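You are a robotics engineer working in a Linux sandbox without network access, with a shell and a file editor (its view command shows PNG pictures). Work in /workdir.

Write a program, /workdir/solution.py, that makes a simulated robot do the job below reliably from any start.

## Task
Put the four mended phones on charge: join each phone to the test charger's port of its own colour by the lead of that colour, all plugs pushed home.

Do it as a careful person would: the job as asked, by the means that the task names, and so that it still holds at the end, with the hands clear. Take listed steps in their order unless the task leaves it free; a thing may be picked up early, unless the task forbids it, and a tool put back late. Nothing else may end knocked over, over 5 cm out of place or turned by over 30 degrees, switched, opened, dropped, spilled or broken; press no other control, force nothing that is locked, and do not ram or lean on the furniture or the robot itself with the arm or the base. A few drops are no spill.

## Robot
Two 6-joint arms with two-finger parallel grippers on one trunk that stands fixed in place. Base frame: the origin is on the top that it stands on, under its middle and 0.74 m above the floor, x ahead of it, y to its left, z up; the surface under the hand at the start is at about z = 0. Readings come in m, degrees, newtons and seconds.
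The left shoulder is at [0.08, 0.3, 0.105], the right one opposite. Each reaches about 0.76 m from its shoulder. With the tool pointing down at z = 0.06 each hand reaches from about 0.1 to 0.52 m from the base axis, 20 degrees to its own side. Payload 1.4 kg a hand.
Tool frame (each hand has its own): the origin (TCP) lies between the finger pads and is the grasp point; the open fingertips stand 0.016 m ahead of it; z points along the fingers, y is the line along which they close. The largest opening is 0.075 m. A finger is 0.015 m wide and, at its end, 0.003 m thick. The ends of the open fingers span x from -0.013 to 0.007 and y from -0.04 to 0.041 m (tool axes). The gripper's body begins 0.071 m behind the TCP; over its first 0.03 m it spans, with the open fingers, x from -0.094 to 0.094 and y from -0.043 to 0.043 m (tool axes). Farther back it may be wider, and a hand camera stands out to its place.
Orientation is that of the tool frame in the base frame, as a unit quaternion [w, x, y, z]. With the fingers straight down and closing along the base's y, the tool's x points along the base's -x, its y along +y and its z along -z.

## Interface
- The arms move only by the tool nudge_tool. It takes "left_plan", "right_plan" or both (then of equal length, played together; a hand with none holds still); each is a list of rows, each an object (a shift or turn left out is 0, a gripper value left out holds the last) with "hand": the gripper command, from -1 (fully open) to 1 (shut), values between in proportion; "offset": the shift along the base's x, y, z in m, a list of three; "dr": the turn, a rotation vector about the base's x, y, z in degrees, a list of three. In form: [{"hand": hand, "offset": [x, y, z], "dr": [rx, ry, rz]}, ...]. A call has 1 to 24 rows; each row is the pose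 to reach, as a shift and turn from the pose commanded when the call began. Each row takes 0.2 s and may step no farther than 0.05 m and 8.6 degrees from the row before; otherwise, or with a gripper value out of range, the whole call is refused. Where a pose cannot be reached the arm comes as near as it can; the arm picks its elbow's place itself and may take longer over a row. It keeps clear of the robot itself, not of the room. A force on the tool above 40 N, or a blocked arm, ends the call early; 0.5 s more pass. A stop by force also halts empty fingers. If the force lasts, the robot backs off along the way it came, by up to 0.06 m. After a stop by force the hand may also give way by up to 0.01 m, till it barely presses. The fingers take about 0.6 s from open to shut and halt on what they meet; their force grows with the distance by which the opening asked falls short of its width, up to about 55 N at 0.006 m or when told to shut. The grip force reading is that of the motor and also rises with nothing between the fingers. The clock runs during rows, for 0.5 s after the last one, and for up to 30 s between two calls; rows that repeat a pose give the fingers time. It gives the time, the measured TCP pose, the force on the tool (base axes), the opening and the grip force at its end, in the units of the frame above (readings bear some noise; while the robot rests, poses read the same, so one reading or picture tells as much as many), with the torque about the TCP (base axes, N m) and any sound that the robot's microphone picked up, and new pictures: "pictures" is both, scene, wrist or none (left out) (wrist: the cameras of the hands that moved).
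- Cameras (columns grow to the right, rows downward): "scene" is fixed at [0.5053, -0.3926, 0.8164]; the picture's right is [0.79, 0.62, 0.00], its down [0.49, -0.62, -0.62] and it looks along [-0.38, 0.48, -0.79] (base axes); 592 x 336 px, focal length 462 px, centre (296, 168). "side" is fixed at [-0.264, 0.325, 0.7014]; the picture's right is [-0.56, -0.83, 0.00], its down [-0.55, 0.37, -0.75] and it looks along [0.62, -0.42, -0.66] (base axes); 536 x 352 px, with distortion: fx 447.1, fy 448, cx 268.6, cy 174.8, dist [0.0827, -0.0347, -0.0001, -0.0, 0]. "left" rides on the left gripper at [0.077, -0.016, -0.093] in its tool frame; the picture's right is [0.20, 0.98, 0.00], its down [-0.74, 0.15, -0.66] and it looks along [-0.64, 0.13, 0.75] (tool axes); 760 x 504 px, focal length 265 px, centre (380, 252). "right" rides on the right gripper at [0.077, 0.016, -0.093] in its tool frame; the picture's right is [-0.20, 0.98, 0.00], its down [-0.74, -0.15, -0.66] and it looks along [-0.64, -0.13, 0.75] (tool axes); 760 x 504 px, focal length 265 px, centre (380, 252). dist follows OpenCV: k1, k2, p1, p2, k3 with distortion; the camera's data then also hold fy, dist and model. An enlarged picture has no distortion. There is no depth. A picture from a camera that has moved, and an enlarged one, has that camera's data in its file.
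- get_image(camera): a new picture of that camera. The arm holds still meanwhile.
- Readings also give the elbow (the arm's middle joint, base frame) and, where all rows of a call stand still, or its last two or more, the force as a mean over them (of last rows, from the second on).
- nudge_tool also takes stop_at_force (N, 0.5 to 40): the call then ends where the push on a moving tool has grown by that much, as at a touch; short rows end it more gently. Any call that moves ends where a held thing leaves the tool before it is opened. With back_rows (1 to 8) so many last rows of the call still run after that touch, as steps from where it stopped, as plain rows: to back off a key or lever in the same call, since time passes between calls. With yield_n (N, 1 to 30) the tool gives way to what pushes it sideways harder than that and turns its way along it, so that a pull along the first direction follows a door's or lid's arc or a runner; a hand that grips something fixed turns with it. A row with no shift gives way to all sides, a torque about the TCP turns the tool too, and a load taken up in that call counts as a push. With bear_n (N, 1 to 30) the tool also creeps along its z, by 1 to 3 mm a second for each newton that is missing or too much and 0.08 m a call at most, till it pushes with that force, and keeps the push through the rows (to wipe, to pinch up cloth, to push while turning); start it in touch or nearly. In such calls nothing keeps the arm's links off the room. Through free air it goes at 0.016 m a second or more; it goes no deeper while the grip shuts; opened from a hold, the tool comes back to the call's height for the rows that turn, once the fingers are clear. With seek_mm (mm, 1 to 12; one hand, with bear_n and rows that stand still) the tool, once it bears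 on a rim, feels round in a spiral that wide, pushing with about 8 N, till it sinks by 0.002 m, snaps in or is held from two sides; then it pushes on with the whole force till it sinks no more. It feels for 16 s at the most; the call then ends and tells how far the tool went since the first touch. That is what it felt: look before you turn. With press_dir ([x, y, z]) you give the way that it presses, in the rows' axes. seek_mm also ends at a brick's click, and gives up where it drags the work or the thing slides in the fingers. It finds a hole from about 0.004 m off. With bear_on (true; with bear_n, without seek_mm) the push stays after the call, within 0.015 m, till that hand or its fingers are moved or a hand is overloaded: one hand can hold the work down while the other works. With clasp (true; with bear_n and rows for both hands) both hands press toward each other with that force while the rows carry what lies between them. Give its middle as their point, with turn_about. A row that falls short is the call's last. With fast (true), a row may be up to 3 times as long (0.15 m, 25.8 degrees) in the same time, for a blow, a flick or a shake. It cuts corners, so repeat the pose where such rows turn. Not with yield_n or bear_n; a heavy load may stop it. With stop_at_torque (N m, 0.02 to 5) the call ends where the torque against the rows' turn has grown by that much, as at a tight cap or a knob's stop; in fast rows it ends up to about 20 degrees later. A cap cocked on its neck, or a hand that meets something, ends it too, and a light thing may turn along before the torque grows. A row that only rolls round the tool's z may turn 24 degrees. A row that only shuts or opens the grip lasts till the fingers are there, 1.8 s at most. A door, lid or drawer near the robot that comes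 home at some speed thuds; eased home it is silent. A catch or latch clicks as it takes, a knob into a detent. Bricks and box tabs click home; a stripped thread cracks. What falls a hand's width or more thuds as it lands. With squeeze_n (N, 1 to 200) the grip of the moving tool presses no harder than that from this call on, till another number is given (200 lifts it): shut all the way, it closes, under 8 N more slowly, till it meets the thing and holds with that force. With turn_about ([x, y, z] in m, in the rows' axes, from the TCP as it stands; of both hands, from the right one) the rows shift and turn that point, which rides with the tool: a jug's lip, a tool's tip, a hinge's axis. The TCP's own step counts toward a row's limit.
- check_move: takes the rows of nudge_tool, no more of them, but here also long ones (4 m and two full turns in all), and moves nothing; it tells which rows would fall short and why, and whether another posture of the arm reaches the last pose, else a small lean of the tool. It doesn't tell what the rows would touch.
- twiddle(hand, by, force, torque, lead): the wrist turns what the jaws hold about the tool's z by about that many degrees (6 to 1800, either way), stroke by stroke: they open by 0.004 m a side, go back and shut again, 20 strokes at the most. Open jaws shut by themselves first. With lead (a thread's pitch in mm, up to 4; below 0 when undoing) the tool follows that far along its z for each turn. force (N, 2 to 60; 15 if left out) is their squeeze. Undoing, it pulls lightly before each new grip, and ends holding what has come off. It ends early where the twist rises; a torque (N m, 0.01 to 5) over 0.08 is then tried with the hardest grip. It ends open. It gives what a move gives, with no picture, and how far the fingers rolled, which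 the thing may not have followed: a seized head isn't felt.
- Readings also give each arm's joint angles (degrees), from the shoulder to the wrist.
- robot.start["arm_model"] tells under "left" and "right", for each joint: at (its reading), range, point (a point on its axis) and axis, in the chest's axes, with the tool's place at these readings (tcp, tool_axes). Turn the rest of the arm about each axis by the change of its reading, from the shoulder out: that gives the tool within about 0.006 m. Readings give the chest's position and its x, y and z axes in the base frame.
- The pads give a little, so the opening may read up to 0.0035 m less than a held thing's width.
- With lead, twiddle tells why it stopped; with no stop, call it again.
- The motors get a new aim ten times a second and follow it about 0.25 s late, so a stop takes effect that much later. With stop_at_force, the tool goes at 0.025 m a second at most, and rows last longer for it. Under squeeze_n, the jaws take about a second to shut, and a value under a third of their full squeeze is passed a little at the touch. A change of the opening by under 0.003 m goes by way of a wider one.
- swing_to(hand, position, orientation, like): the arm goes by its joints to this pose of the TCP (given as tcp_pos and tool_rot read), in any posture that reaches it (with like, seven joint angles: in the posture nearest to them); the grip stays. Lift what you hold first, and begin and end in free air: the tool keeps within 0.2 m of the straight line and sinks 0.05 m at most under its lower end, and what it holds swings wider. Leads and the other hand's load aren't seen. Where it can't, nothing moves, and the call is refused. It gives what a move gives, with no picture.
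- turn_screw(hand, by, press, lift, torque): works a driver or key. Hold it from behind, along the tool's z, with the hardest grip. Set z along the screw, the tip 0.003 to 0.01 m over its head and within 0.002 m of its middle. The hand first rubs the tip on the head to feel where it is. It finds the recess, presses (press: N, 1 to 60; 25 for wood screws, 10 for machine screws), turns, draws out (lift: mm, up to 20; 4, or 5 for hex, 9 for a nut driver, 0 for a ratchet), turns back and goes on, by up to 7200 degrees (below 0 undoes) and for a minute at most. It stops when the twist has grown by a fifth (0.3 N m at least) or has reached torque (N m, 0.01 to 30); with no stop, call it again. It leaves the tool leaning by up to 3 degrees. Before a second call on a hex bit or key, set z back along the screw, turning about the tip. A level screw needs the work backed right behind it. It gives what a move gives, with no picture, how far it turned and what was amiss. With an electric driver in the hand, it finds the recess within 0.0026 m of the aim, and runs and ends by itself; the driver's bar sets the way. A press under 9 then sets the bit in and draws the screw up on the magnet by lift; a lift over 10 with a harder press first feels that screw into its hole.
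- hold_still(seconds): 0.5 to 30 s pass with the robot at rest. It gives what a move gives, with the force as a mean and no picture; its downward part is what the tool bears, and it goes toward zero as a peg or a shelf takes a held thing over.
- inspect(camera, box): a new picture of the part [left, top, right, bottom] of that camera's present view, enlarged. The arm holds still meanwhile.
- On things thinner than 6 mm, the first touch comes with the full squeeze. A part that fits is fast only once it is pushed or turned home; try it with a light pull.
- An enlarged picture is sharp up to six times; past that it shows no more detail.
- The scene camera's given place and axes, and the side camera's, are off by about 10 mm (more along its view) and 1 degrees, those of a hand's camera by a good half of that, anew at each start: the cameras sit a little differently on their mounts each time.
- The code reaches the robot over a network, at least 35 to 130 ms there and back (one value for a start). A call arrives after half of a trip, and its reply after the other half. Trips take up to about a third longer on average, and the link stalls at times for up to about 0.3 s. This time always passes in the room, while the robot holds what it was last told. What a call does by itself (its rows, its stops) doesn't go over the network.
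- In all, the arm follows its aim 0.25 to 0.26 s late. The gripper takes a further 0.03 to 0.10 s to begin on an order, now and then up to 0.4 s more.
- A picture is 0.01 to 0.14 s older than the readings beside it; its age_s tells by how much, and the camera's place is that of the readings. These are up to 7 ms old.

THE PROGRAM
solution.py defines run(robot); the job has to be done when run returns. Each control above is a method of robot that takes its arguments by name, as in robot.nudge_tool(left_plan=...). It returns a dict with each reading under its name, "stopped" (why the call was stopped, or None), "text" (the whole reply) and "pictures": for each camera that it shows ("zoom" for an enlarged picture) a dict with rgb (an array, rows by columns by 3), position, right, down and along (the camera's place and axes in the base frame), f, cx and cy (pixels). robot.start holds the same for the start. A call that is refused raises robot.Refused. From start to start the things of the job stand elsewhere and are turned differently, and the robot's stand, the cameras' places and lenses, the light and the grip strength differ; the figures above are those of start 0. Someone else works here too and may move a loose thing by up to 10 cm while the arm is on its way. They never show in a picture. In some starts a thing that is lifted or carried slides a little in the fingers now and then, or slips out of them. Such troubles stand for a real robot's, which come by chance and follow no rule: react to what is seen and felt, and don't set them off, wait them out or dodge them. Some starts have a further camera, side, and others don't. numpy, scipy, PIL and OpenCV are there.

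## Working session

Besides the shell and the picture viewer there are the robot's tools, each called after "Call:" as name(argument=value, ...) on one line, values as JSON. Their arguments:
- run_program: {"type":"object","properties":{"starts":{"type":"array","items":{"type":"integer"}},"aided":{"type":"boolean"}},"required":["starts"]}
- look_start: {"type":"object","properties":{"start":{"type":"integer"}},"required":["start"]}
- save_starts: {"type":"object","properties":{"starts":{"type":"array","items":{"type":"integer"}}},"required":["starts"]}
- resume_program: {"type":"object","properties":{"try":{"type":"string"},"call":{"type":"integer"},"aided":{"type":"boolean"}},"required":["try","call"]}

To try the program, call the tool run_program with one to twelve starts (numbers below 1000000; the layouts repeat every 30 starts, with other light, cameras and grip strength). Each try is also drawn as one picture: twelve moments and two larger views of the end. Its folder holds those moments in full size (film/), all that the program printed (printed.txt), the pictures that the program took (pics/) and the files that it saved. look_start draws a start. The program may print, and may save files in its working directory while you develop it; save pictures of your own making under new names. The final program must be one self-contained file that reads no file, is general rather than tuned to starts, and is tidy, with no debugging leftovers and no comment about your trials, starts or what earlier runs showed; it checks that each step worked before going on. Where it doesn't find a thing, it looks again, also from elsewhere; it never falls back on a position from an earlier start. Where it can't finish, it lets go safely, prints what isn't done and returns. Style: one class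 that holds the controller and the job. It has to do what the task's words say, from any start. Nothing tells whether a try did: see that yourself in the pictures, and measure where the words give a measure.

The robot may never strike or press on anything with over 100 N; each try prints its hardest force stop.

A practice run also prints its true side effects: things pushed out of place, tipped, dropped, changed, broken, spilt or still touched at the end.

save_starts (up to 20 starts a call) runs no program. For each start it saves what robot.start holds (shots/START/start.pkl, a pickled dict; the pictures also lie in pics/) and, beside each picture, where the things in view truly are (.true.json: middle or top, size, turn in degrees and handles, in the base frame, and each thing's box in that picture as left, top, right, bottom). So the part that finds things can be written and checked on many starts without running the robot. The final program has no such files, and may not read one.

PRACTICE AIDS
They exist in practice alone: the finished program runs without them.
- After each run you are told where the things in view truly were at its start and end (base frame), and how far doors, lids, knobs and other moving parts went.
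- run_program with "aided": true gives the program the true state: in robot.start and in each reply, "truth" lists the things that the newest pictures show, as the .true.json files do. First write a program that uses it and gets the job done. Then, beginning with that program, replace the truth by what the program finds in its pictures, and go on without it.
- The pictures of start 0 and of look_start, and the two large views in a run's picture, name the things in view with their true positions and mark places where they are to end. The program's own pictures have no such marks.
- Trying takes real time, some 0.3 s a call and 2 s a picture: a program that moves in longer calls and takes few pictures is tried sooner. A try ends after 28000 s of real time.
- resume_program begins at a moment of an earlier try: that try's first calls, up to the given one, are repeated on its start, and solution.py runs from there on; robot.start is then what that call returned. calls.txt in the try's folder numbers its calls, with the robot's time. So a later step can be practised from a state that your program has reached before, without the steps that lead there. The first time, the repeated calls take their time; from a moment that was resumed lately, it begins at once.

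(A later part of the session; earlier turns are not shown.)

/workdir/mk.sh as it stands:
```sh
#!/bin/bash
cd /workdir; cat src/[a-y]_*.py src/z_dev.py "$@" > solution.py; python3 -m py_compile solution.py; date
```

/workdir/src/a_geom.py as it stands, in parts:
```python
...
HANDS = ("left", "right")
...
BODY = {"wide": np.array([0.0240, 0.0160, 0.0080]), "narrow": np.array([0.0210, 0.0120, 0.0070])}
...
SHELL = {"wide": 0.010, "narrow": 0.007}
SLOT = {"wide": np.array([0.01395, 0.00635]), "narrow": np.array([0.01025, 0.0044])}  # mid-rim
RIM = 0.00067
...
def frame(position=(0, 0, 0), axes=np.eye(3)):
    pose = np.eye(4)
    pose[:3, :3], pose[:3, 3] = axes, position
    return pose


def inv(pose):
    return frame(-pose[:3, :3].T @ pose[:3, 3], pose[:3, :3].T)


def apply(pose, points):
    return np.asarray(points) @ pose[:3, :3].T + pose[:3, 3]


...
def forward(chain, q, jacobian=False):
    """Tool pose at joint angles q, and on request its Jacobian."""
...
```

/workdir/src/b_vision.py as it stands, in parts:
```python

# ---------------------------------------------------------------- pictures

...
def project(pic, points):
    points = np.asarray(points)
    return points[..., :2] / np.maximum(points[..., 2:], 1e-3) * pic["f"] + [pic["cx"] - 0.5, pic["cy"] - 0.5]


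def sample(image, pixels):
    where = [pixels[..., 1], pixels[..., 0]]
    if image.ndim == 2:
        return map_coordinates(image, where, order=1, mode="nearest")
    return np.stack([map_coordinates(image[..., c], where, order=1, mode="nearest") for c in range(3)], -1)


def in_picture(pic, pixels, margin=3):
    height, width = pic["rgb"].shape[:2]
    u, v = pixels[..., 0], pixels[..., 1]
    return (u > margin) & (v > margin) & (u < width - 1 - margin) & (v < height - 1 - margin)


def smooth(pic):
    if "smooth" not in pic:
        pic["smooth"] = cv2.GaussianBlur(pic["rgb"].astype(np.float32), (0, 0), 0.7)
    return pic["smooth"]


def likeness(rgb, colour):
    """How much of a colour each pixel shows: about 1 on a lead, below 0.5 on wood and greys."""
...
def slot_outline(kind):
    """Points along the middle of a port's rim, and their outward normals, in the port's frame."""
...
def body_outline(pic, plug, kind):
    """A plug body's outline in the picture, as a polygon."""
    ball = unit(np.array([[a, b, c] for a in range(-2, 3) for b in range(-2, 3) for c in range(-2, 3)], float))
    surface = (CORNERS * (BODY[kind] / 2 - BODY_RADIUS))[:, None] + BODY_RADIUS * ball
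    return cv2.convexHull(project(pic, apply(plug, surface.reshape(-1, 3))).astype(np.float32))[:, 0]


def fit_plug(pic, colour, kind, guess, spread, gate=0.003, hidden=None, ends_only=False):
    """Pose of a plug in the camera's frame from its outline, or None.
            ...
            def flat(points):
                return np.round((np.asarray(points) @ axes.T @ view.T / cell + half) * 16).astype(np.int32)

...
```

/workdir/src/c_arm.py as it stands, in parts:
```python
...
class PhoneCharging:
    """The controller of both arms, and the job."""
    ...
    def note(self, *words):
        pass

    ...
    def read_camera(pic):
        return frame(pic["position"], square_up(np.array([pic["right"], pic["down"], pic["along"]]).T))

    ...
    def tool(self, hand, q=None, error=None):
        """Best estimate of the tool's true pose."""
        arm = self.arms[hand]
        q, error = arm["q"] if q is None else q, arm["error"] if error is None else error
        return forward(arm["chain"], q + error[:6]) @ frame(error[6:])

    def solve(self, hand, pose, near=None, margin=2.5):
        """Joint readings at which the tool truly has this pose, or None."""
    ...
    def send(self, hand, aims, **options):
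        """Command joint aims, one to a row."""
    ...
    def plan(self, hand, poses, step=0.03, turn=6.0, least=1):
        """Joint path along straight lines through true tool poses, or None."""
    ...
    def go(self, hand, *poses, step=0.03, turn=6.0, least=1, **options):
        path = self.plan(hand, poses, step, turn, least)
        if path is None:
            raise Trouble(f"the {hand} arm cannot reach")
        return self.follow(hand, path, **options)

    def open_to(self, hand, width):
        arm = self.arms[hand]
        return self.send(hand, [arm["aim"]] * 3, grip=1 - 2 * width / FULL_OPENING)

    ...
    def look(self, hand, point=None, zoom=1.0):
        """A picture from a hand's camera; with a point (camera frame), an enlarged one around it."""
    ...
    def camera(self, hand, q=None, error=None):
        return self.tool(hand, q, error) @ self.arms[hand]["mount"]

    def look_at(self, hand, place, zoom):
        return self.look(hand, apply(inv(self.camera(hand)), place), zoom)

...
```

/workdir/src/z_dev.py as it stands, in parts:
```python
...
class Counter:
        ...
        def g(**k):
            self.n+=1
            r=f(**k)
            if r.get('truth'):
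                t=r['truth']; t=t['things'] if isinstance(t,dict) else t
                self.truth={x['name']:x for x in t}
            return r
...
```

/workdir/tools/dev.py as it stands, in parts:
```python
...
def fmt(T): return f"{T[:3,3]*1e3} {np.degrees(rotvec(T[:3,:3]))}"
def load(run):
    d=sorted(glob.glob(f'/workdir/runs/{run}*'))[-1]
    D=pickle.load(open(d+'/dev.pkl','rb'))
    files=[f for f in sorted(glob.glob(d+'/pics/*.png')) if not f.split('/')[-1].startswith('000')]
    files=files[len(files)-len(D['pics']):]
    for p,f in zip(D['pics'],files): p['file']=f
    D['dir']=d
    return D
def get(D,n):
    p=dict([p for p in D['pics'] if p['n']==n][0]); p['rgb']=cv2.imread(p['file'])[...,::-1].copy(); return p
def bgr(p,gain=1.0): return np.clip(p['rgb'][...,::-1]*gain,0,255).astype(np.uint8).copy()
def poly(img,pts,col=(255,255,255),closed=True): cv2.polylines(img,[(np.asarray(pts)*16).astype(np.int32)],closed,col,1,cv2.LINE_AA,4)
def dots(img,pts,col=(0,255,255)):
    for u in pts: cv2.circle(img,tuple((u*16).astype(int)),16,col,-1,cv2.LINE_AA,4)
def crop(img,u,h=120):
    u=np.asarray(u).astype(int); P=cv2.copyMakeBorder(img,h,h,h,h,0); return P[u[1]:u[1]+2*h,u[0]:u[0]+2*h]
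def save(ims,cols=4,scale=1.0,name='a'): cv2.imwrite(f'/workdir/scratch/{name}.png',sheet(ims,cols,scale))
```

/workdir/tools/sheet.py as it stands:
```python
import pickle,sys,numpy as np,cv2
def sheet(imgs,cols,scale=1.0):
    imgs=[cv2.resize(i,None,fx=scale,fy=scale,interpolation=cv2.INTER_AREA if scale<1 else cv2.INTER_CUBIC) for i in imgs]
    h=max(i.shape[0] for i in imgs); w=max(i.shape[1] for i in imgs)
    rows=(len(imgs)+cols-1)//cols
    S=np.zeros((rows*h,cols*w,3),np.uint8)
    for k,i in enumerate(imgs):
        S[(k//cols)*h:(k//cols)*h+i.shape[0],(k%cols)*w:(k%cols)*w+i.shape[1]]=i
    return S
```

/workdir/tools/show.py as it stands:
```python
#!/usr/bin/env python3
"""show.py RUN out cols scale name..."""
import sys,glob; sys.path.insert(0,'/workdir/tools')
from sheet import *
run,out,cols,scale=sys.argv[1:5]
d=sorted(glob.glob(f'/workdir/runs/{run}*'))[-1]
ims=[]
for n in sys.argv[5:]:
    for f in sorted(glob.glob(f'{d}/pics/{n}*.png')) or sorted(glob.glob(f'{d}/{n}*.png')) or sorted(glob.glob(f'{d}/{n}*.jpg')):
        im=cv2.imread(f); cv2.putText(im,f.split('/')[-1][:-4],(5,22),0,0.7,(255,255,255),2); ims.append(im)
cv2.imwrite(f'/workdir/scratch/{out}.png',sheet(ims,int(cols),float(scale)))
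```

View /workdir/scratch/a.png

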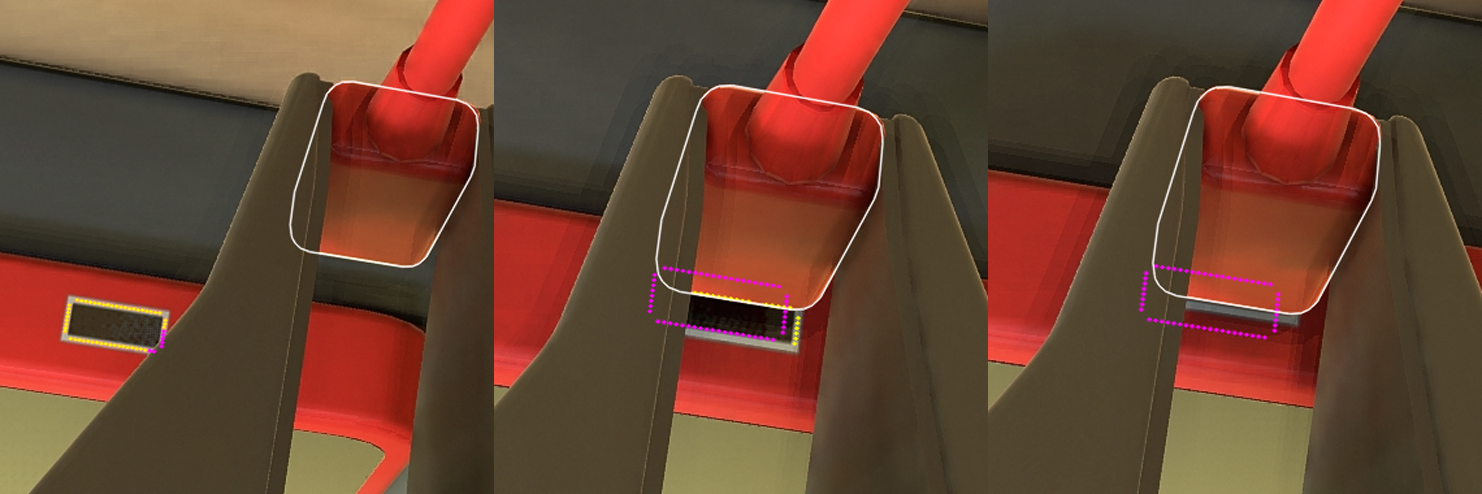

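```bash
cd /workdir && cat >> src/b_vision.py <<'EOF'


def match_port(pic, colour, kind, guess, cover, reach=0.004):
    """A partly hidden port, sought in the plane of its face: (pose, length of rim seen in m), or None.

    cover: the outline, in the picture, of the plug in front of it.
    """
    cell = 0.0001
    half = np.round(SLOT[kind] / 2 / cell).astype(int)
    side, span = int(round(RIM / cell)) + 1, int(reach / cell)
    y, z = np.meshgrid(*[np.arange(-n - span - side, n + span + side + 1) * cell for n in half])
    pixels = project(pic, apply(guess, np.stack([0 * y, y, z], -1)))
    mask = np.zeros(pic["rgb"].shape[:2], np.uint8)
    cv2.fillConvexPoly(mask, np.round(cover).astype(np.int32), 1)
    clear = sample(cv2.dilate(mask, np.ones((7, 7), np.uint8)), pixels) == 0
    rgb = sample(smooth(pic), pixels)
    white, top, face = np.log(rgb.min(-1) + 12), rgb.max(-1), likeness(rgb, colour)
    total = 0
    for axis in (0, 1):
        for sign in (-1, 1):
            def beside(image, way):
                return np.roll(image, -way * sign * side, 1 - axis)

            ridge = np.clip((white - np.maximum(beside(white, 1), beside(white, -1))) / 0.5, 0, 1)
            ridge *= clear & (beside(face, 1) > 0.4) & ((beside(top, -1) < 0.8 * beside(top, 1)) | ~beside(clear, -1))
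            line = np.zeros(2 * (half[::-1] + side) + 1, np.float32)
            index = [slice(side, -side)] * 2
            index[1 - axis] = side + half[axis] * (1 + sign)
            line[tuple(index)] = cell * (1 if axis else 2)
            total = total + cv2.matchTemplate(ridge.astype(np.float32), line, cv2.TM_CCORR)
    if total.max() < 0.002:
        return None
    weight = np.maximum(total - 0.93 * total.max(), 0)
    labels = cv2.connectedComponents((weight > 0).astype(np.uint8))[1]
    weight *= labels == labels.flat[total.argmax()]
    shift = (np.indices(total.shape) * weight).sum((1, 2)) / weight.sum() - span
    return guess @ frame([0, shift[1] * cell, shift[0] * cell]), total.max()
EOF
cat > scratch/t4.py <<'EOF'
exec(open('/workdir/tools/dev.py').read())
D=load('011'); out=[]; st=D['marks']['view'][1]; port=st['port']; held=st['held']; nose=0.0175
for n in (38,40,46):
    p=get(D,n); g=inv(p['pose'])@port
    h=fit_plug(p,'red','narrow',held,np.array([.0015,.0001,.0015,.1,4,.1]),gate=0.002,ends_only=True)['pose']
    t=time.time(); f=match_port(p,'red','narrow',g,body_outline(p,h,'narrow')); print(time.time()-t)
    im=bgr(p,1.3); poly(im,body_outline(p,h,'narrow'))
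    if f: print(n,f[1],fmt(inv(g)@f[0]),'nose',fmt(inv(f[0])@h@frame([nose,0,0]))); dots(im,project(p,apply(f[0],slot_outline('narrow')[0])))
    out.append(crop(im,(project(p,g[:3,3])+project(p,held[:3,3]))/2,190))
save(out,3,1.3)
job=PhoneCharging.__new__(PhoneCharging)
for run in ('008_start1',):
    F=pickle.load(open(f'/workdir/runs/{run}/fric.pkl','rb'))
    for h in HANDS:
        ch=st['arms'][h]['chain']; A=[];b=[]
        for d in F[h]:
            J=forward(ch,d['q1'],True)[1]; M=np.linalg.inv(J.T)[:3]
            A.append(np.c_[M*(d['c1']-d['q1']),np.eye(3)]); b.append(d['F'])
        A=np.vstack(A); b=np.concatenate(b); x=np.linalg.lstsq(A,b,rcond=None)[0]; print(h,x,np.std(A@x-b))
EOF
python3 scratch/t4.py
```

```text
0.020181894302368164
38 0.028544769 [ 0.   -0.08 -0.  ] [0. 0. 0.] nose [-33.74  19.74   2.13] [0.12 0.64 0.38]
0.020531415939331055
40 0.013 [0.   1.09 0.45] [0. 0. 0.] nose [-3.17 -1.13  0.46] [-0.1   0.08 -0.23]
0.0199282169342041
46 0.008569624 [ 0.    2.42 -1.7 ] [0. 0. 0.] nose [-3.46 -2.05  3.24] [ 0.13 -0.6  -0.16]
left [-44.24 -39.88 -38.59   0.16  -4.83  -5.13  -0.22   0.22  -0.08] 0.864760231470781
right [-37.21 -40.33 -40.83   2.59 -10.54  -6.17   0.03   0.25   0.02] 1.0050546126386048
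```

View /workdir/scratch/a.png

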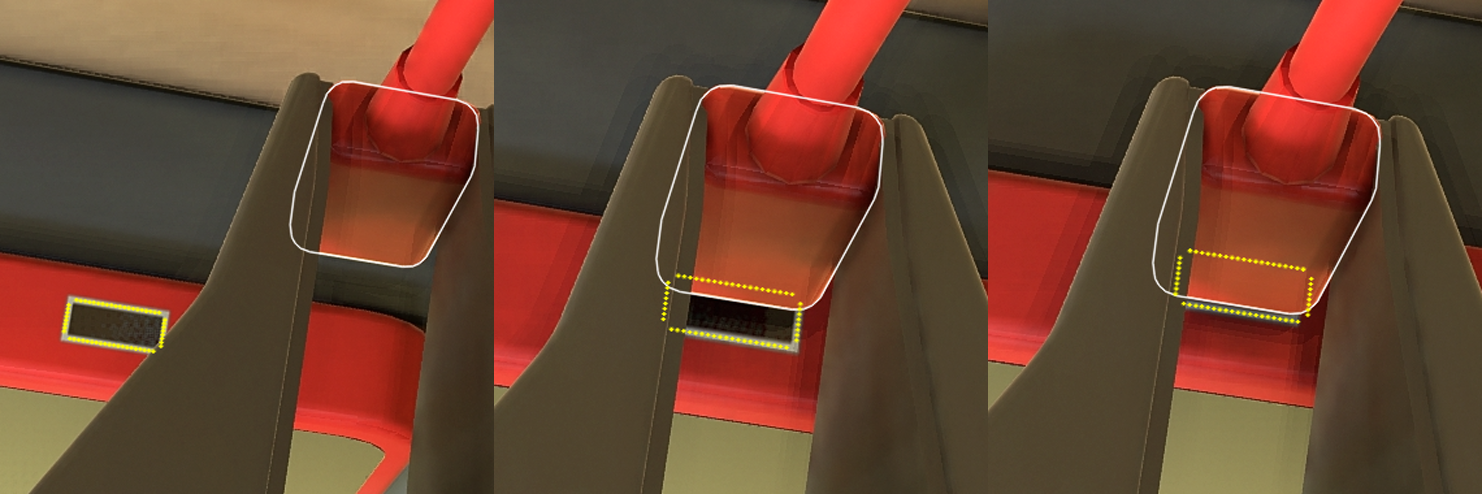

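```bash
cd /workdir && cat > scratch/e4.py <<'EOF'
RESUME=('011_start0','view')
STIFF=np.array([80,80,80,10,10,10.])
def experiment(job):
    hand='left'; colour='red'; kind='narrow'; arm=job.arms[hand]
    nose=BODY[kind][0]/2+SHELL[kind]; S=dict(port=job.port,held=job.held)
    def tool_for(off): return S['port']@frame(np.array(off)-[nose,0,0])@inv(S['held'])@inv(arm['mount'])
    def rel(): return inv(S['port'])@job.camera(hand)@S['held']@frame([nose,0,0])
    def see(update=True):
        pic=job.look(hand,apply(S['held'],[0.006,0,0]),6)
        h=fit_plug(pic,colour,kind,job.held,np.array([.0015,.0001,.0015,.1,4,.1]),gate=0.002,ends_only=True)
        if h and update and 'fixed' not in S: S['held']=h['pose']; S['fixed']=1
        f=match_port(pic,colour,kind,inv(pic['pose'])@S['port'],body_outline(pic,S['held'],kind))
        if f:
            job.note('  seen',round(f[1]*1e3,1),(inv(f[0])@S['held']@frame([nose,0,0]))[:3,3]*1e3, 'held',h and fmt(inv(S['held'])@h['pose']))
            if update: S['port']=pic['pose']@f[0]
        else: job.note('  not seen')
    def bias(q,F):
        pose,jac=forward(arm['chain'],q,True); F=S['port'][:3,:3]@F
        tip=apply(pose@arm['mount']@S['held'],[nose,0,0])
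        return jac.T@np.r_[F,np.cross(tip-pose[:3,3],F)]/STIFF
    def push(off,depth,F0,F1,n=6):
        path=job.plan(hand,[tool_for(off+[depth,0,0])],step=0.001)
        way=np.sign(job.solve(hand,frame([0.01,0,0])@job.tool(hand))-arm['q'])
        lead=arm['edges'].mean(0)+way*(arm['edges'][1]-arm['edges'][0])/2
        aims=[q+lead+bias(q,[F0,0,0]) for q in path]+[path[-1]+lead+bias(path[-1],[F0+(F1-F0)*(k+1)/n,0,0]) for k in range(n)]
        r=job.send(hand,aims+[aims[-1]]*2)
        job.note('  push',F1,fmt(rel()),r['left_mean force'],[l for l in r['text'].split('\n') if 'heard' in l])
    for dy,dz in ((0,0),(1.5,0),(-1.5,0),(0,1.5),(0,-1.5),(2.5,0),(0,2.5),(0,0)):
        off=np.array([0,dy,dz])*1e-3; job.note('TRY',dy,dz)
        job.go(hand,tool_for(off+[-0.012,0,0]),tool_for(off+[-0.005,0,0]),step=0.002); see()
        job.go(hand,tool_for(off+[-0.002,0,0]),step=0.001); see()
        job.note('  at',fmt(rel()))
        here=rel()[:3,3]*[0,1,1]
        push(here,0.002,0,3); see(False)
        if dy==dz==0 and 'again' in S: break
        S['again']=1
        job.go(hand,tool_for(rel()[:3,3]),tool_for(rel()[:3,3]*[0,1,1]+[-0.014,0,0]),step=0.002,least=3,learn=False)
    for F0,F1 in ((3,6),(6,9),(9,12),(12,15)):
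        push(rel()[:3,3]*[0,1,1],min(rel()[0,3]+0.002,0.007),F0,F1,3)
    see(False)
    job.go(hand,tool_for(rel()[:3,3]),least=6,learn=False); job.note(fmt(rel()))
    job.open_to(hand,0.024); job.go(hand,frame([-0.02,0,0.04])@job.tool(hand),step=0.01); job.look_at(hand,S['port'][:3,3],5)
EOF
./mk.sh scratch/e4.py
```

```text
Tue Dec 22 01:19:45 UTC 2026
```

Call:
resume_program(try="011_start0", call=38, aided=true)

```text
start 0: the program ran to its end; ended at 159 s after 64 calls; force stops 0; side effects: none; picture: runs/012_start0/film.png
truly, at the start (base frame, m): green lead middle [0.271, -0.092, 0.002]; wide green plug middle [0.36, -0.061, 0.004], turned -93.0 degrees; narrow green plug middle [0.356, -0.133, 0.004], turned -93.0 degrees; red lead middle [0.219, 0.275, 0.002]; wide red plug middle [0.277, 0.201, 0.004], turned -119.0 degrees; narrow red plug middle [0.312, 0.264, 0.004], turned -119.0 degrees; blue lead middle [0.177, -0.024, 0.003]; wide blue plug middle [0.271, -0.019, 0.004], turned -110.0 degrees; narrow blue plug middle [0.248, -0.085, 0.004], turned -109.0 degrees; yellow lead middle [0.194, 0.145, 0.002]; wide yellow plug middle [0.252, 0.071, 0.004], turned -120.0 degrees; narrow yellow plug middle [0.287, 0.134, 0.004], turned -120.0 degrees; green phone middle [0.459, 0.275, 0.031], turned -90.0 degrees; large camera middle [0.365, -0.309, 0.016], turned -86.0 degrees; logic board middle [0.365, -0.365, 0.015], turned -86.0 degrees; red phone middle [0.459, 0.187, 0.031], turned -90.0 degrees
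truly, at the end (base frame, m): green lead middle [0.271, -0.092, 0.002]; wide green plug middle [0.36, -0.061, 0.004], turned -93.0 degrees; narrow green plug middle [0.356, -0.133, 0.004], turned -93.0 degrees; red lead middle [0.271, 0.191, 0.011]; wide red plug middle [0.326, 0.135, 0.004], turned -106.0 degrees; narrow red plug middle [0.373, 0.187, 0.031], turned -90.0 degrees; blue lead middle [0.177, -0.024, 0.003]; wide blue plug middle [0.271, -0.019, 0.004], turned -110.0 degrees; narrow blue plug middle [0.248, -0.085, 0.004], turned -109.0 degrees; yellow lead middle [0.194, 0.145, 0.002]; wide yellow plug middle [0.252, 0.071, 0.004], turned -120.0 degrees; narrow yellow plug middle [0.287, 0.134, 0.004], turned -120.0 degrees; large camera middle [0.365, -0.309, 0.016], turned -86.0 degrees; red phone middle [0.459, 0.187, 0.031], turned -90.0 degrees; logic board middle [0.365, -0.365, 0.015], turned -86.0 degrees; small camera middle [0.289, -0.309, 0.016], turned -90.0 degrees
0.58  0.08] held [-0.17  0.    0.29] [ 0.   -1.49 -0.  ]
[90|59] TRY 0 1.5
[92|61]   seen 12.3 [-5.14  0.01  0.75] held [-0.26  0.01  0.36] [ 0.   -1.65  0.  ]
[94|63]   seen 10.7 [-2.63  0.11  0.74] held [-0.05 -0.    0.26] [-0.   -1.79  0.  ]
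[94|63]   at [-3.01 -0.07  0.38] [-0.08  0.37 -0.21]
[98|64]   push 3 [ 0.61 -0.33  0.85] [-0.22  0.24 -0.17] [-9.51, 1.76, -0.4] []
[98|65]   seen 9.6 [ 0.78 -0.07  0.18] held [-0.35  0.01  0.37] [ 0.   -1.45  0.  ]
[101|66] TRY 0 -1.5
[104|68]   seen 22.2 [-4.34 -0.42 -1.95] held [ 0.   -0.    0.52] [ 0.   -3.95  0.  ]
[106|70]   seen 13.3 [-1.58  0.65 -1.39] held [-0.06  0.    0.26] [ 0.01 -1.74 -0.  ]
[106|70]   at [-1.88  0.59 -1.62] [-0.06 -0.03  0.14]
[109|71]   push 3 [ 0.14 -0.02 -2.75] [ 0.04  0.31 -0.49] [-10.56, 1.37, -1.57] []
[109|72]   seen 21.2 [ 0.26  0.46 -3.79] held [-0.29  0.    0.66] [-0.01 -3.93  0.  ]
[112|73] TRY 2.5 0
[115|75]   seen 9.5 [-4.43  2.57  0.57] held [-0.   -0.    0.24] [ 0.   -1.81  0.  ]
[117|77]   seen 14.1 [-4.3   3.34 -1.31] held [0.02 0.   0.22] [ 0.01 -1.72 -0.  ]
[117|77]   at [-4.71  3.12 -1.29] [ 0.01  0.17 -0.16]
[121|78]   push 3 [ 0.12  1.89 -3.1 ] [-0.11  0.6  -0.44] [-8.01, 0.42, -0.73] []
[121|79]   seen 17.4 [ 0.4   2.3  -4.22] held [-0.02  0.   -0.11] [0.   0.82 0.  ]
[124|80] TRY 0 2.5
[127|82]   seen 7.4 [-2.43 -1.57  2.36] held [0.01 0.   0.21] [ 0.   -1.63  0.  ]
[129|84]   seen 9.5 [-2.88  1.12  0.85] held [-0.06  0.    0.27] [ 0.  -1.8  0. ]
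[129|84]   at [-3.31  0.79  1.03] [ 0.15  0.46 -0.22]
[133|85]   push 3 [0.4  0.45 1.19] [-0.07  0.41 -0.29] [-10.4, 1.46, -1.4] []
[133|86]   seen 8.2 [0.63 1.06 0.22] held [-0.4   0.01  0.4 ] [ 0.01 -1.42 -0.  ]
[136|87] TRY 0 0
[138|89]   seen 10.3 [-4.44  1.2   0.87] held [-0.4   0.01  0.42] [ 0.01 -1.59 -0.  ]
[140|91]   seen 10.0 [-1.61  0.51  0.43] held [-0.03 -0.    0.26] [ 0.   -1.86  0.  ]
[140|91]   at [-1.9   0.42  0.63] [ 0.04 -0.16  0.08]
[144|92]   push 3 [ 0.51 -0.08  1.06] [-0.13  0.33 -0.29] [-9.43, 1.52, -0.86] []
[144|93]   seen 8.8 [0.87 0.34 0.12] held [-0.28  0.01  0.34] [ 0.   -1.48 -0.  ]
[146|94]   push 6 [1.86 0.   1.29] [-0.18  0.19 -0.14] [-12.52, 1.81, -1.31] []
[148|95]   push 9 [ 4.1  -0.69  1.79] [-0.25 -0.01 -0.12] [-14.92, 2.44, -1.21] []
[150|96]   push 12 [ 8.28 -0.38  2.24] [-0.36 -0.59  0.07] [-17.77, 1.14, -1.63] ['heard: snap']
[152|97]   push 15 [ 8.96 -0.76  2.33] [-0.39 -0.66  0.11] [-22.61, 3.02, -2.24] []
[152|98]   not seen
[155|99] [ 5.23 -1.35  0.54] [ 0.2   0.61 -0.56]
```

```bash
cd /workdir && cut -c1-200 runs/012_start0/printed.txt | head -22; python3 tools/show.py 012_start0 a 6 0.4 0[5-9] 1
```

```text
[52|38] TRY 0 0
[57|40]   seen 14.2 [-5.71 -1.39  0.93] held [0. 0. 0.] [0. 0. 0.]
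[60|42]   seen 11.6 [-1.5  -1.54  1.08] held [-0.01  0.    0.01] [ 0.    0.03 -0.  ]
[60|42]   at [-2.03 -1.55  1.19] [ 0.21 -0.21 -0.49]
[63|43]   push 3 [ 0.57 -2.02  1.48] [-0.02  0.74 -0.64] [-8.83, 0.01, 1.19] []
[63|44]   seen 10.4 [ 0.61 -1.33  0.77] held [-0.03  0.    0.02] [ 0.01  0.04 -0.  ]
[67|45] TRY 1.5 0
[69|47]   seen 17.8 [-5.25  1.59 -2.05] held [-0.06  0.    0.04] [ 0.   -0.06  0.  ]
[72|49]   seen 8.8 [-1.29  0.9   0.82] held [-0.13  0.    0.14] [ 0.01 -0.54 -0.  ]
[72|49]   at [-1.6   0.84  0.84] [ 0.24  0.31 -0.21]
[75|50]   push 3 [ 0.52 -0.13  1.17] [-0.31  0.33 -0.4 ] [-8.03, 0.83, -0.25] []
[75|51]   seen 8.1 [0.64 0.76 0.64] held [-0.03  0.    0.08] [ 0.  -0.5  0. ]
[78|52] TRY -1.5 0
[81|54]   seen 22.1 [-6.02 -0.6  -1.09] held [-0.39  0.01  0.65] [-0.   -3.44  0.  ]
[83|56]   seen 11.1 [-0.93 -0.56  0.43] held [-0.02 -0.    0.23] [-0.   -1.65  0.  ]
[83|56]   at [-1.06 -0.47  0.66] [ 0.09 -0.27  0.22]
[86|57]   push 3 [ 0.88 -1.14  0.88] [-0.18  0.33 -0.34] [-10.23, 1.26, -0.37] []
[86|58]   seen 10.2 [ 1.16 -0.58  0.08] held [-0.17  0.    0.29] [ 0.   -1.49 -0.  ]
[90|59] TRY 0 1.5
[92|61]   seen 12.3 [-5.14  0.01  0.75] held [-0.26  0.01  0.36] [ 0.   -1.65  0.  ]
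[94|63]   seen 10.7 [-2.63  0.11  0.74] held [-0.05 -0.    0.26] [-0.   -1.79  0.  ]
[94|63]   at [-3.01 -0.07  0.38] [-0.08  0.37 -0.21]
```

View /workdir/scratch/a.png

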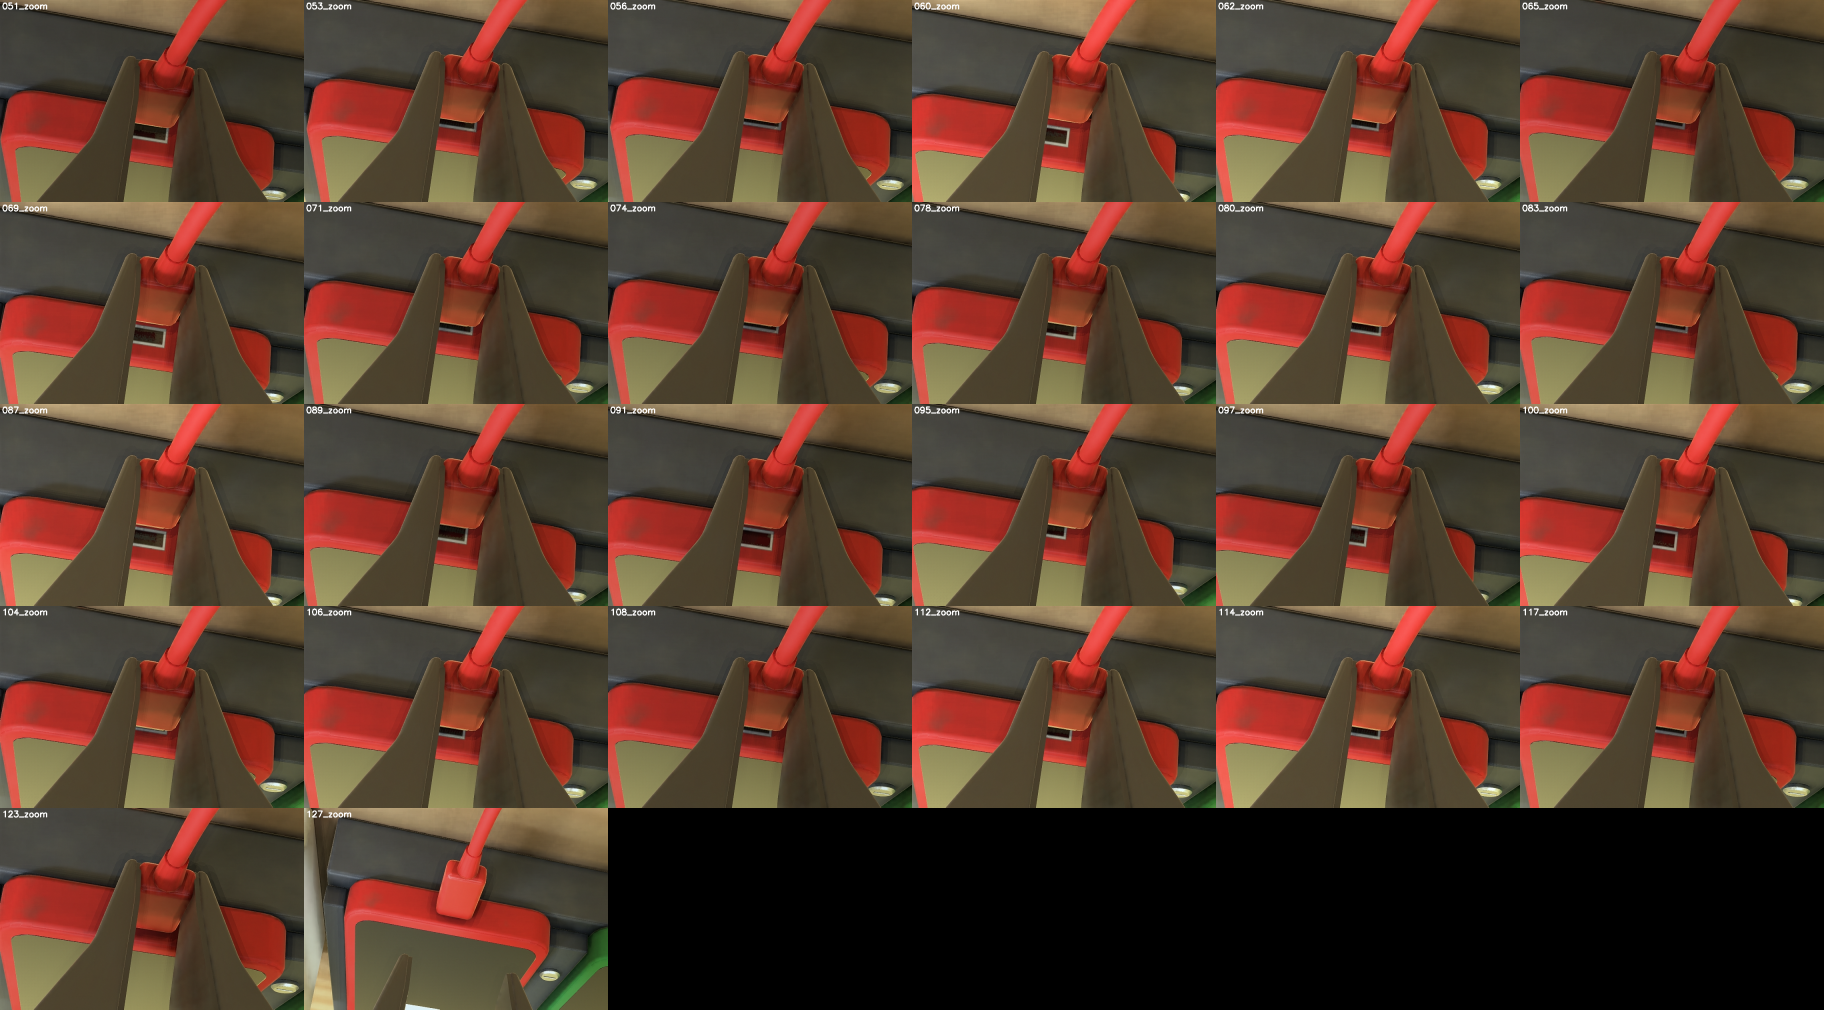

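```bash
cd /workdir && cat > scratch/lay.py <<'EOF'
exec(open('/workdir/tools/dev.py').read())
out=[]
COL=dict(red=(40,40,220),green=(40,160,40),blue=(220,80,30),yellow=(0,190,230))
for s in range(30):
    T={}
    for f in glob.glob(f'/workdir/shots/{s}/pics/*.true.json'):
        for t in json.load(open(f))['things']: T[t['name']]=t
    im=np.full((250,440,3),255,np.uint8)
    def P(p): return (int((0.42-p[1])*550),int((0.50-p[0])*550))
    off=dict(green=.215,red=.127,blue=-.127,yellow=-.215)
    ph=[(T[c+' phone']['centre'],c) for c in off if c+' phone' in T][0]; fx=ph[0][0]-0.074; cy=ph[0][1]-off[ph[1]]
    for c,y in list(off.items())+[('red',.054),('green',.018),('yellow',-.018),('blue',-.054)]:
        w=0.036 if abs(y)>0.1 else 0.013
        cv2.rectangle(im,P((fx,cy+y+w)),P((fx+0.03,cy+y-w)),COL[c],-1)
    for c in COL:
        ends=[]
        for k,W in (('wide',9),('narrow',5)):
            t=T.get(f'{k} {c} plug')
            if not t: continue
            a=np.radians(t['yaw']+90); d=np.array([np.cos(a),np.sin(a),0]); m=np.array(t['centre'])
            cv2.line(im,P(m-d*0.012),P(m+d*0.015),COL[c],W); ends.append((m,d))
        if len(ends)==2:
            d=ends[0][1]; mid=(ends[0][0]+ends[1][0])/2-d*0.105; r=(ends[0][0]-ends[1][0])/2
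            pts=[ends[0][0]]+[mid+r*np.cos(a)-d*0.036*np.sin(a) for a in np.linspace(0,np.pi,9)]+[ends[1][0]]
            cv2.polylines(im,[np.array([P(p) for p in pts])],False,COL[c],2)
    cv2.circle(im,P((0.08,0.3)),8,(0,0,0),-1); cv2.circle(im,P((0.08,-0.3)),8,(0,0,0),-1)
    cv2.putText(im,str(s),(5,22),0,0.8,(0,0,0),2); cv2.rectangle(im,(0,0),(439,249),(0,0,0),1); out.append(im)
save(out,5,0.85)
EOF
python3 scratch/lay.py
```

```text
Traceback (most recent call last):
  File "/workdir/scratch/lay.py", line 11, in <module>
    ph=[(T[c+' phone']['centre'],c) for c in off if c+' phone' in T][0]; fx=ph[0][0]-0.074; cy=ph[0][1]-off[ph[1]]
       ~~~~~~~~~~~~~~~~~~~~~~~~~~~~~~~~~~~~~~~~~~~~~~~~~~~~~~~~~~~~~^^^
IndexError: list index out of range
```

View /workdir/scratch/a.png

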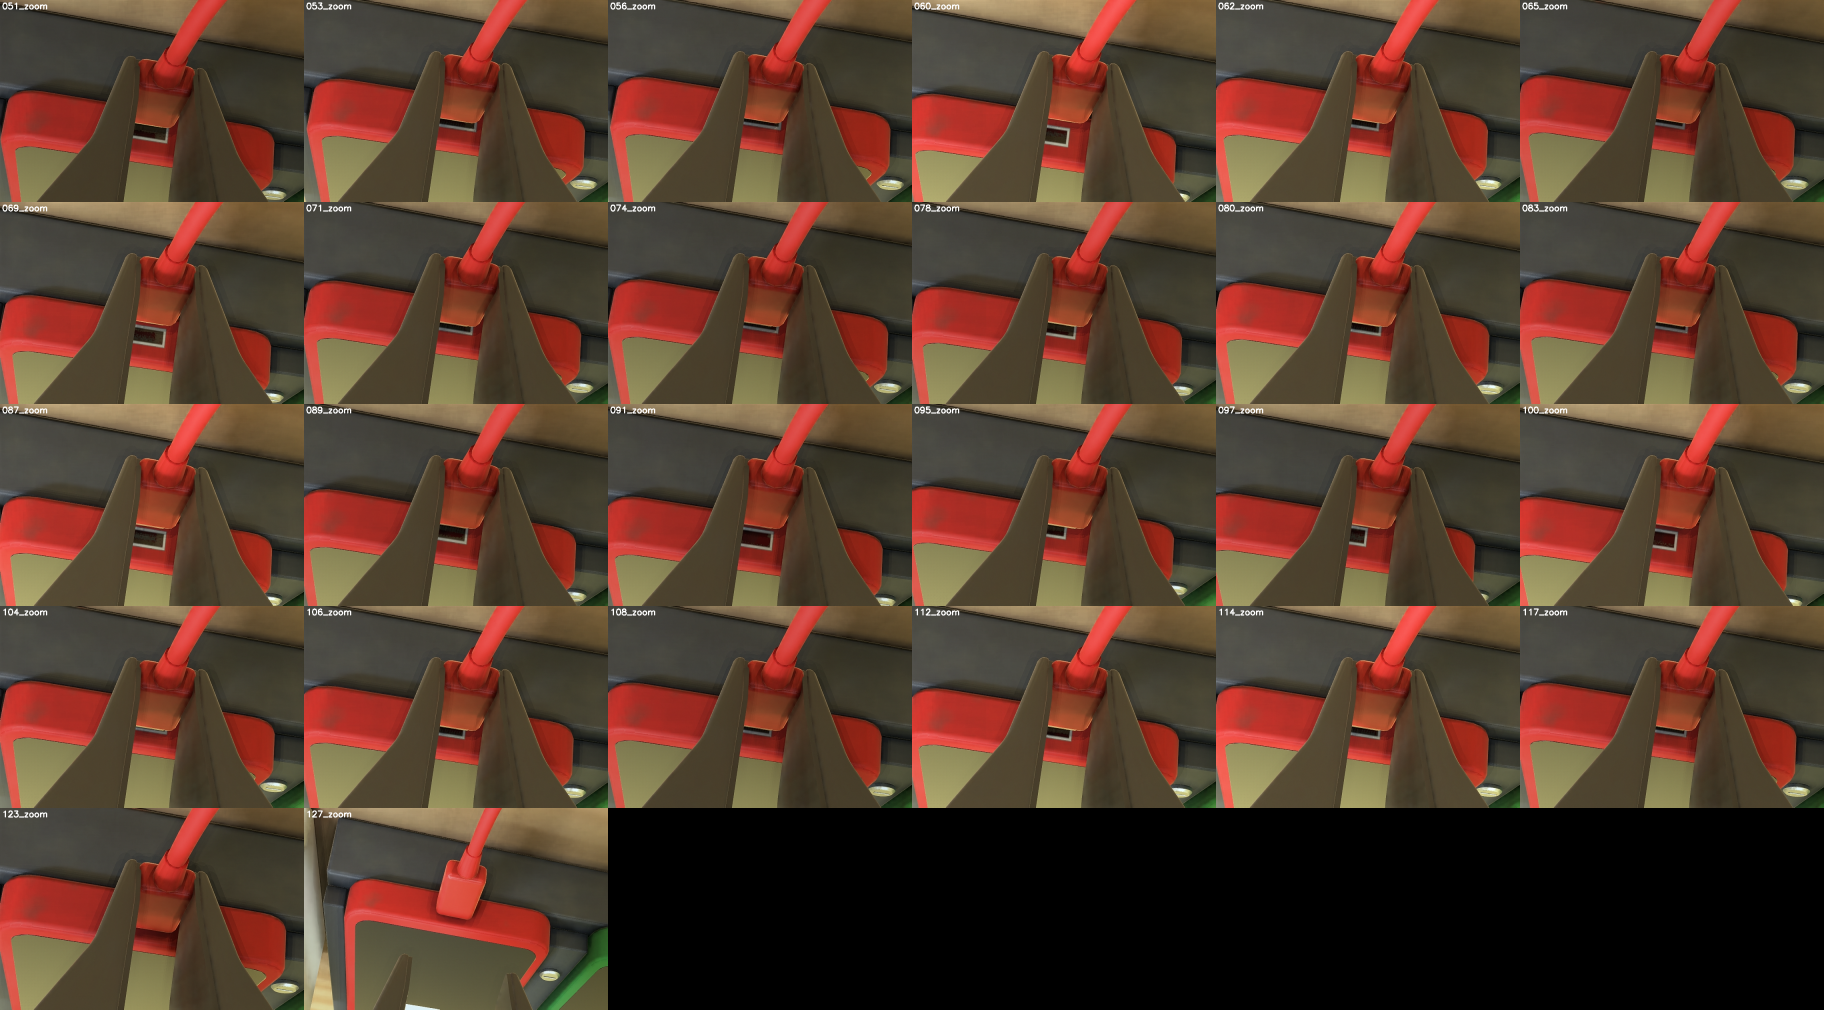

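```bash
cd /workdir && sed -i "s/ph=\[(T\[c+' phone'\]\['centre'\],c) for c in off if c+' phone' in T\]\[0\]/ph=([(T[c+' phone']['centre'],c) for c in off if c+' phone' in T]+[([0.56,0.275],'green')])[0]/" scratch/lay.py && python3 scratch/lay.py && echo ok
```

```text
ok
```

View /workdir/scratch/a.png

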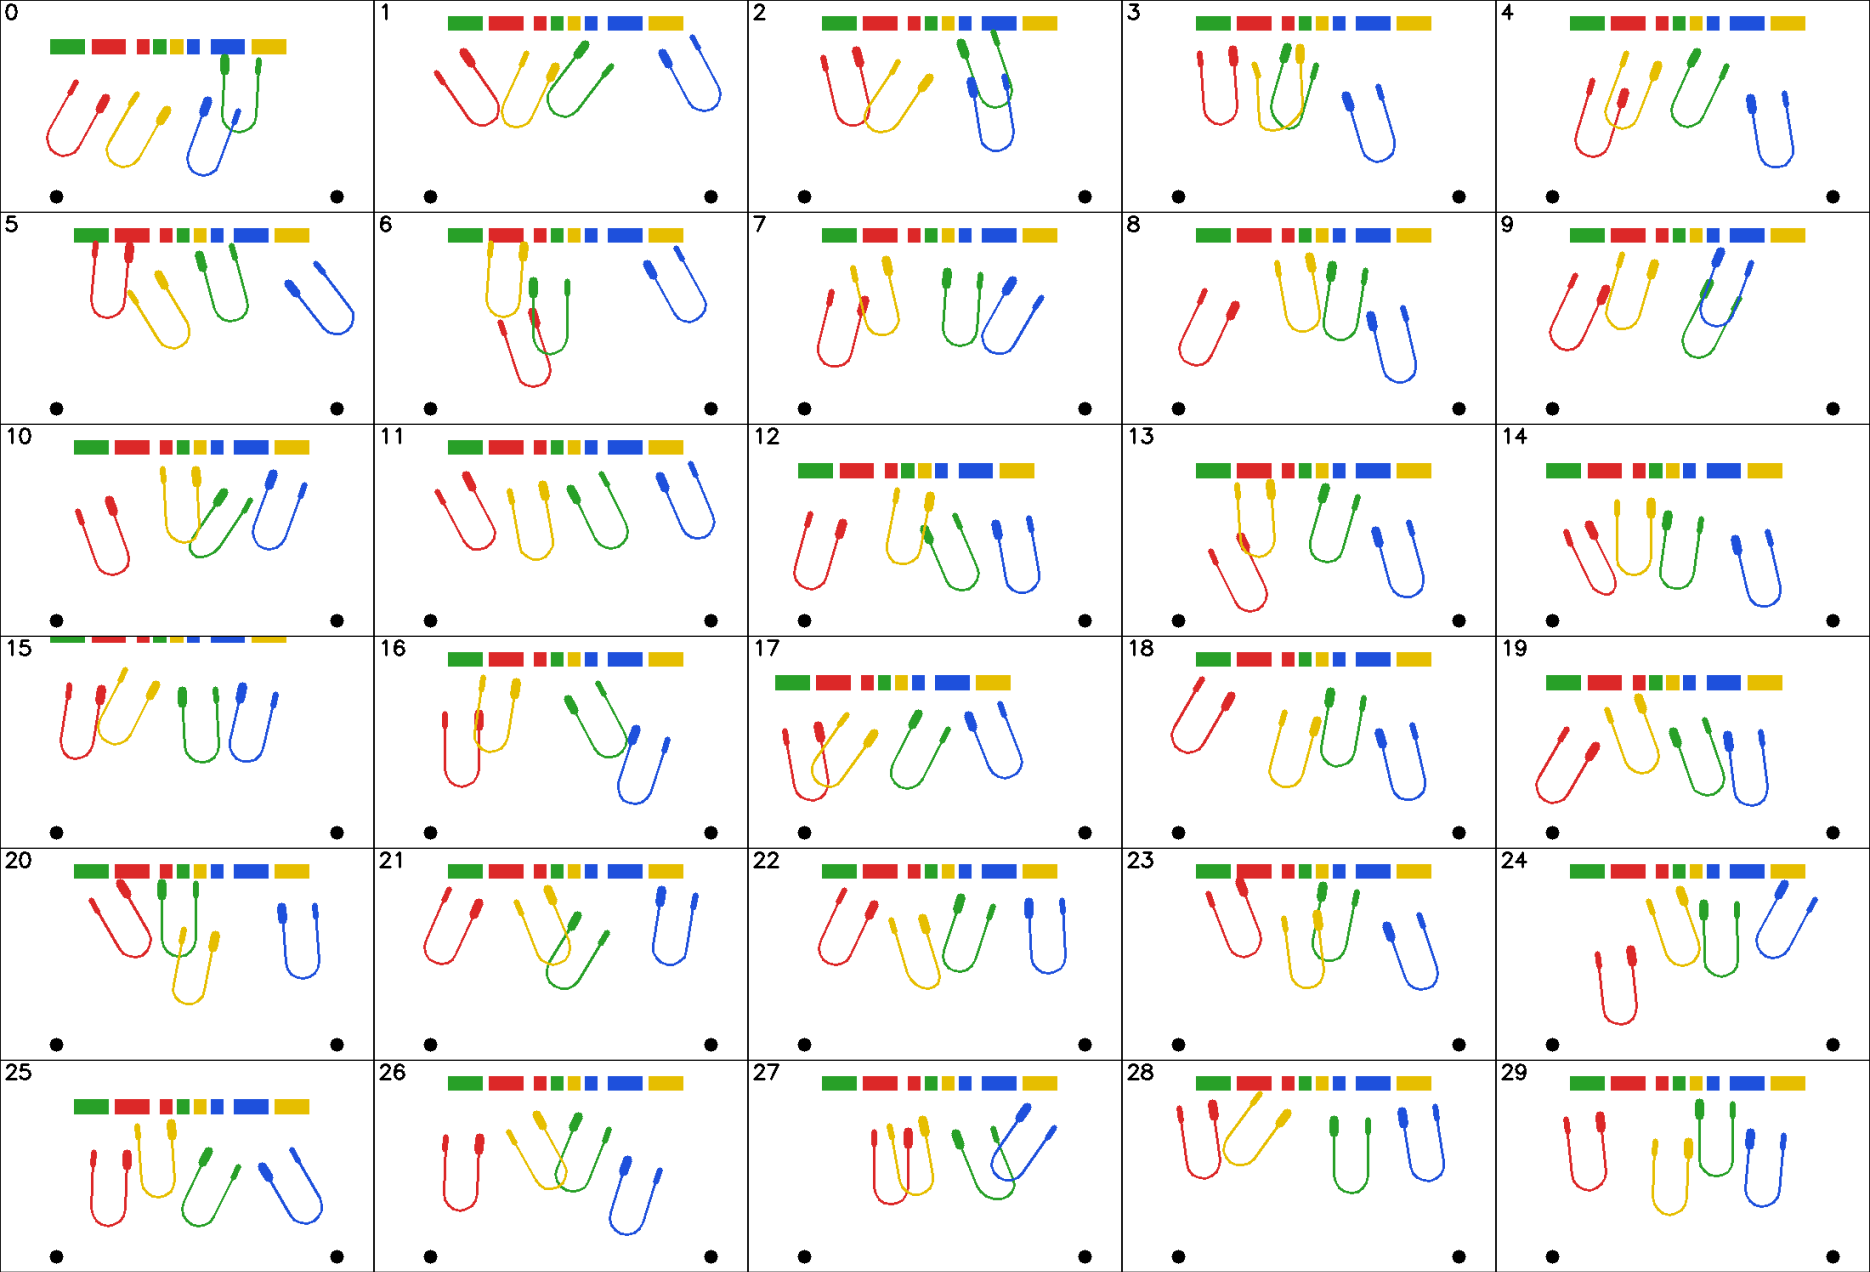

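```bash
cd /workdir && cat > scratch/top.py <<'EOF'
exec(open('/workdir/tools/dev.py').read())
out=[]
for s in (0,1,5,12,17,19):
    st=pickle.load(open(f'/workdir/shots/{s}/start.pkl','rb'))
    y,x=np.meshgrid(np.arange(0.65,-0.65,-0.002),np.arange(0.75,-0.05,-0.002)); im=np.zeros(x.shape+(3,),np.uint8)
    for c in ('scene','left','right'):
        p=st['pictures'][c]; C=inv(PhoneCharging.read_camera(p)); P=apply(C,np.stack([x,y,0*x],-1)); u=project(p,P); ok=in_picture(p,u)&(P[...,2]>0.02)
        if c!='scene': ok&=(y*(1 if c=='left' else -1)>0.2)
        im[ok]=sample(p['rgb'],u[ok])[:,::-1]
    for v in np.arange(-0.6,0.61,0.1): cv2.line(im,(int((0.65-v)*500),0),(int((0.65-v)*500),399),(255,255,255) if abs(v)>0.01 else (0,0,255),1)
    for v in np.arange(0,0.71,0.1): cv2.line(im,(0,int((0.75-v)*500)),(649,int((0.75-v)*500)),(255,255,255) if abs(v-0.4)>0.01 else (0,0,255),1)
    cv2.putText(im,str(s),(5,22),0,0.8,(255,255,255),2); out.append(im)
save(out,3,1.0)
EOF
python3 scratch/top.py
```

```text
(no output)
```

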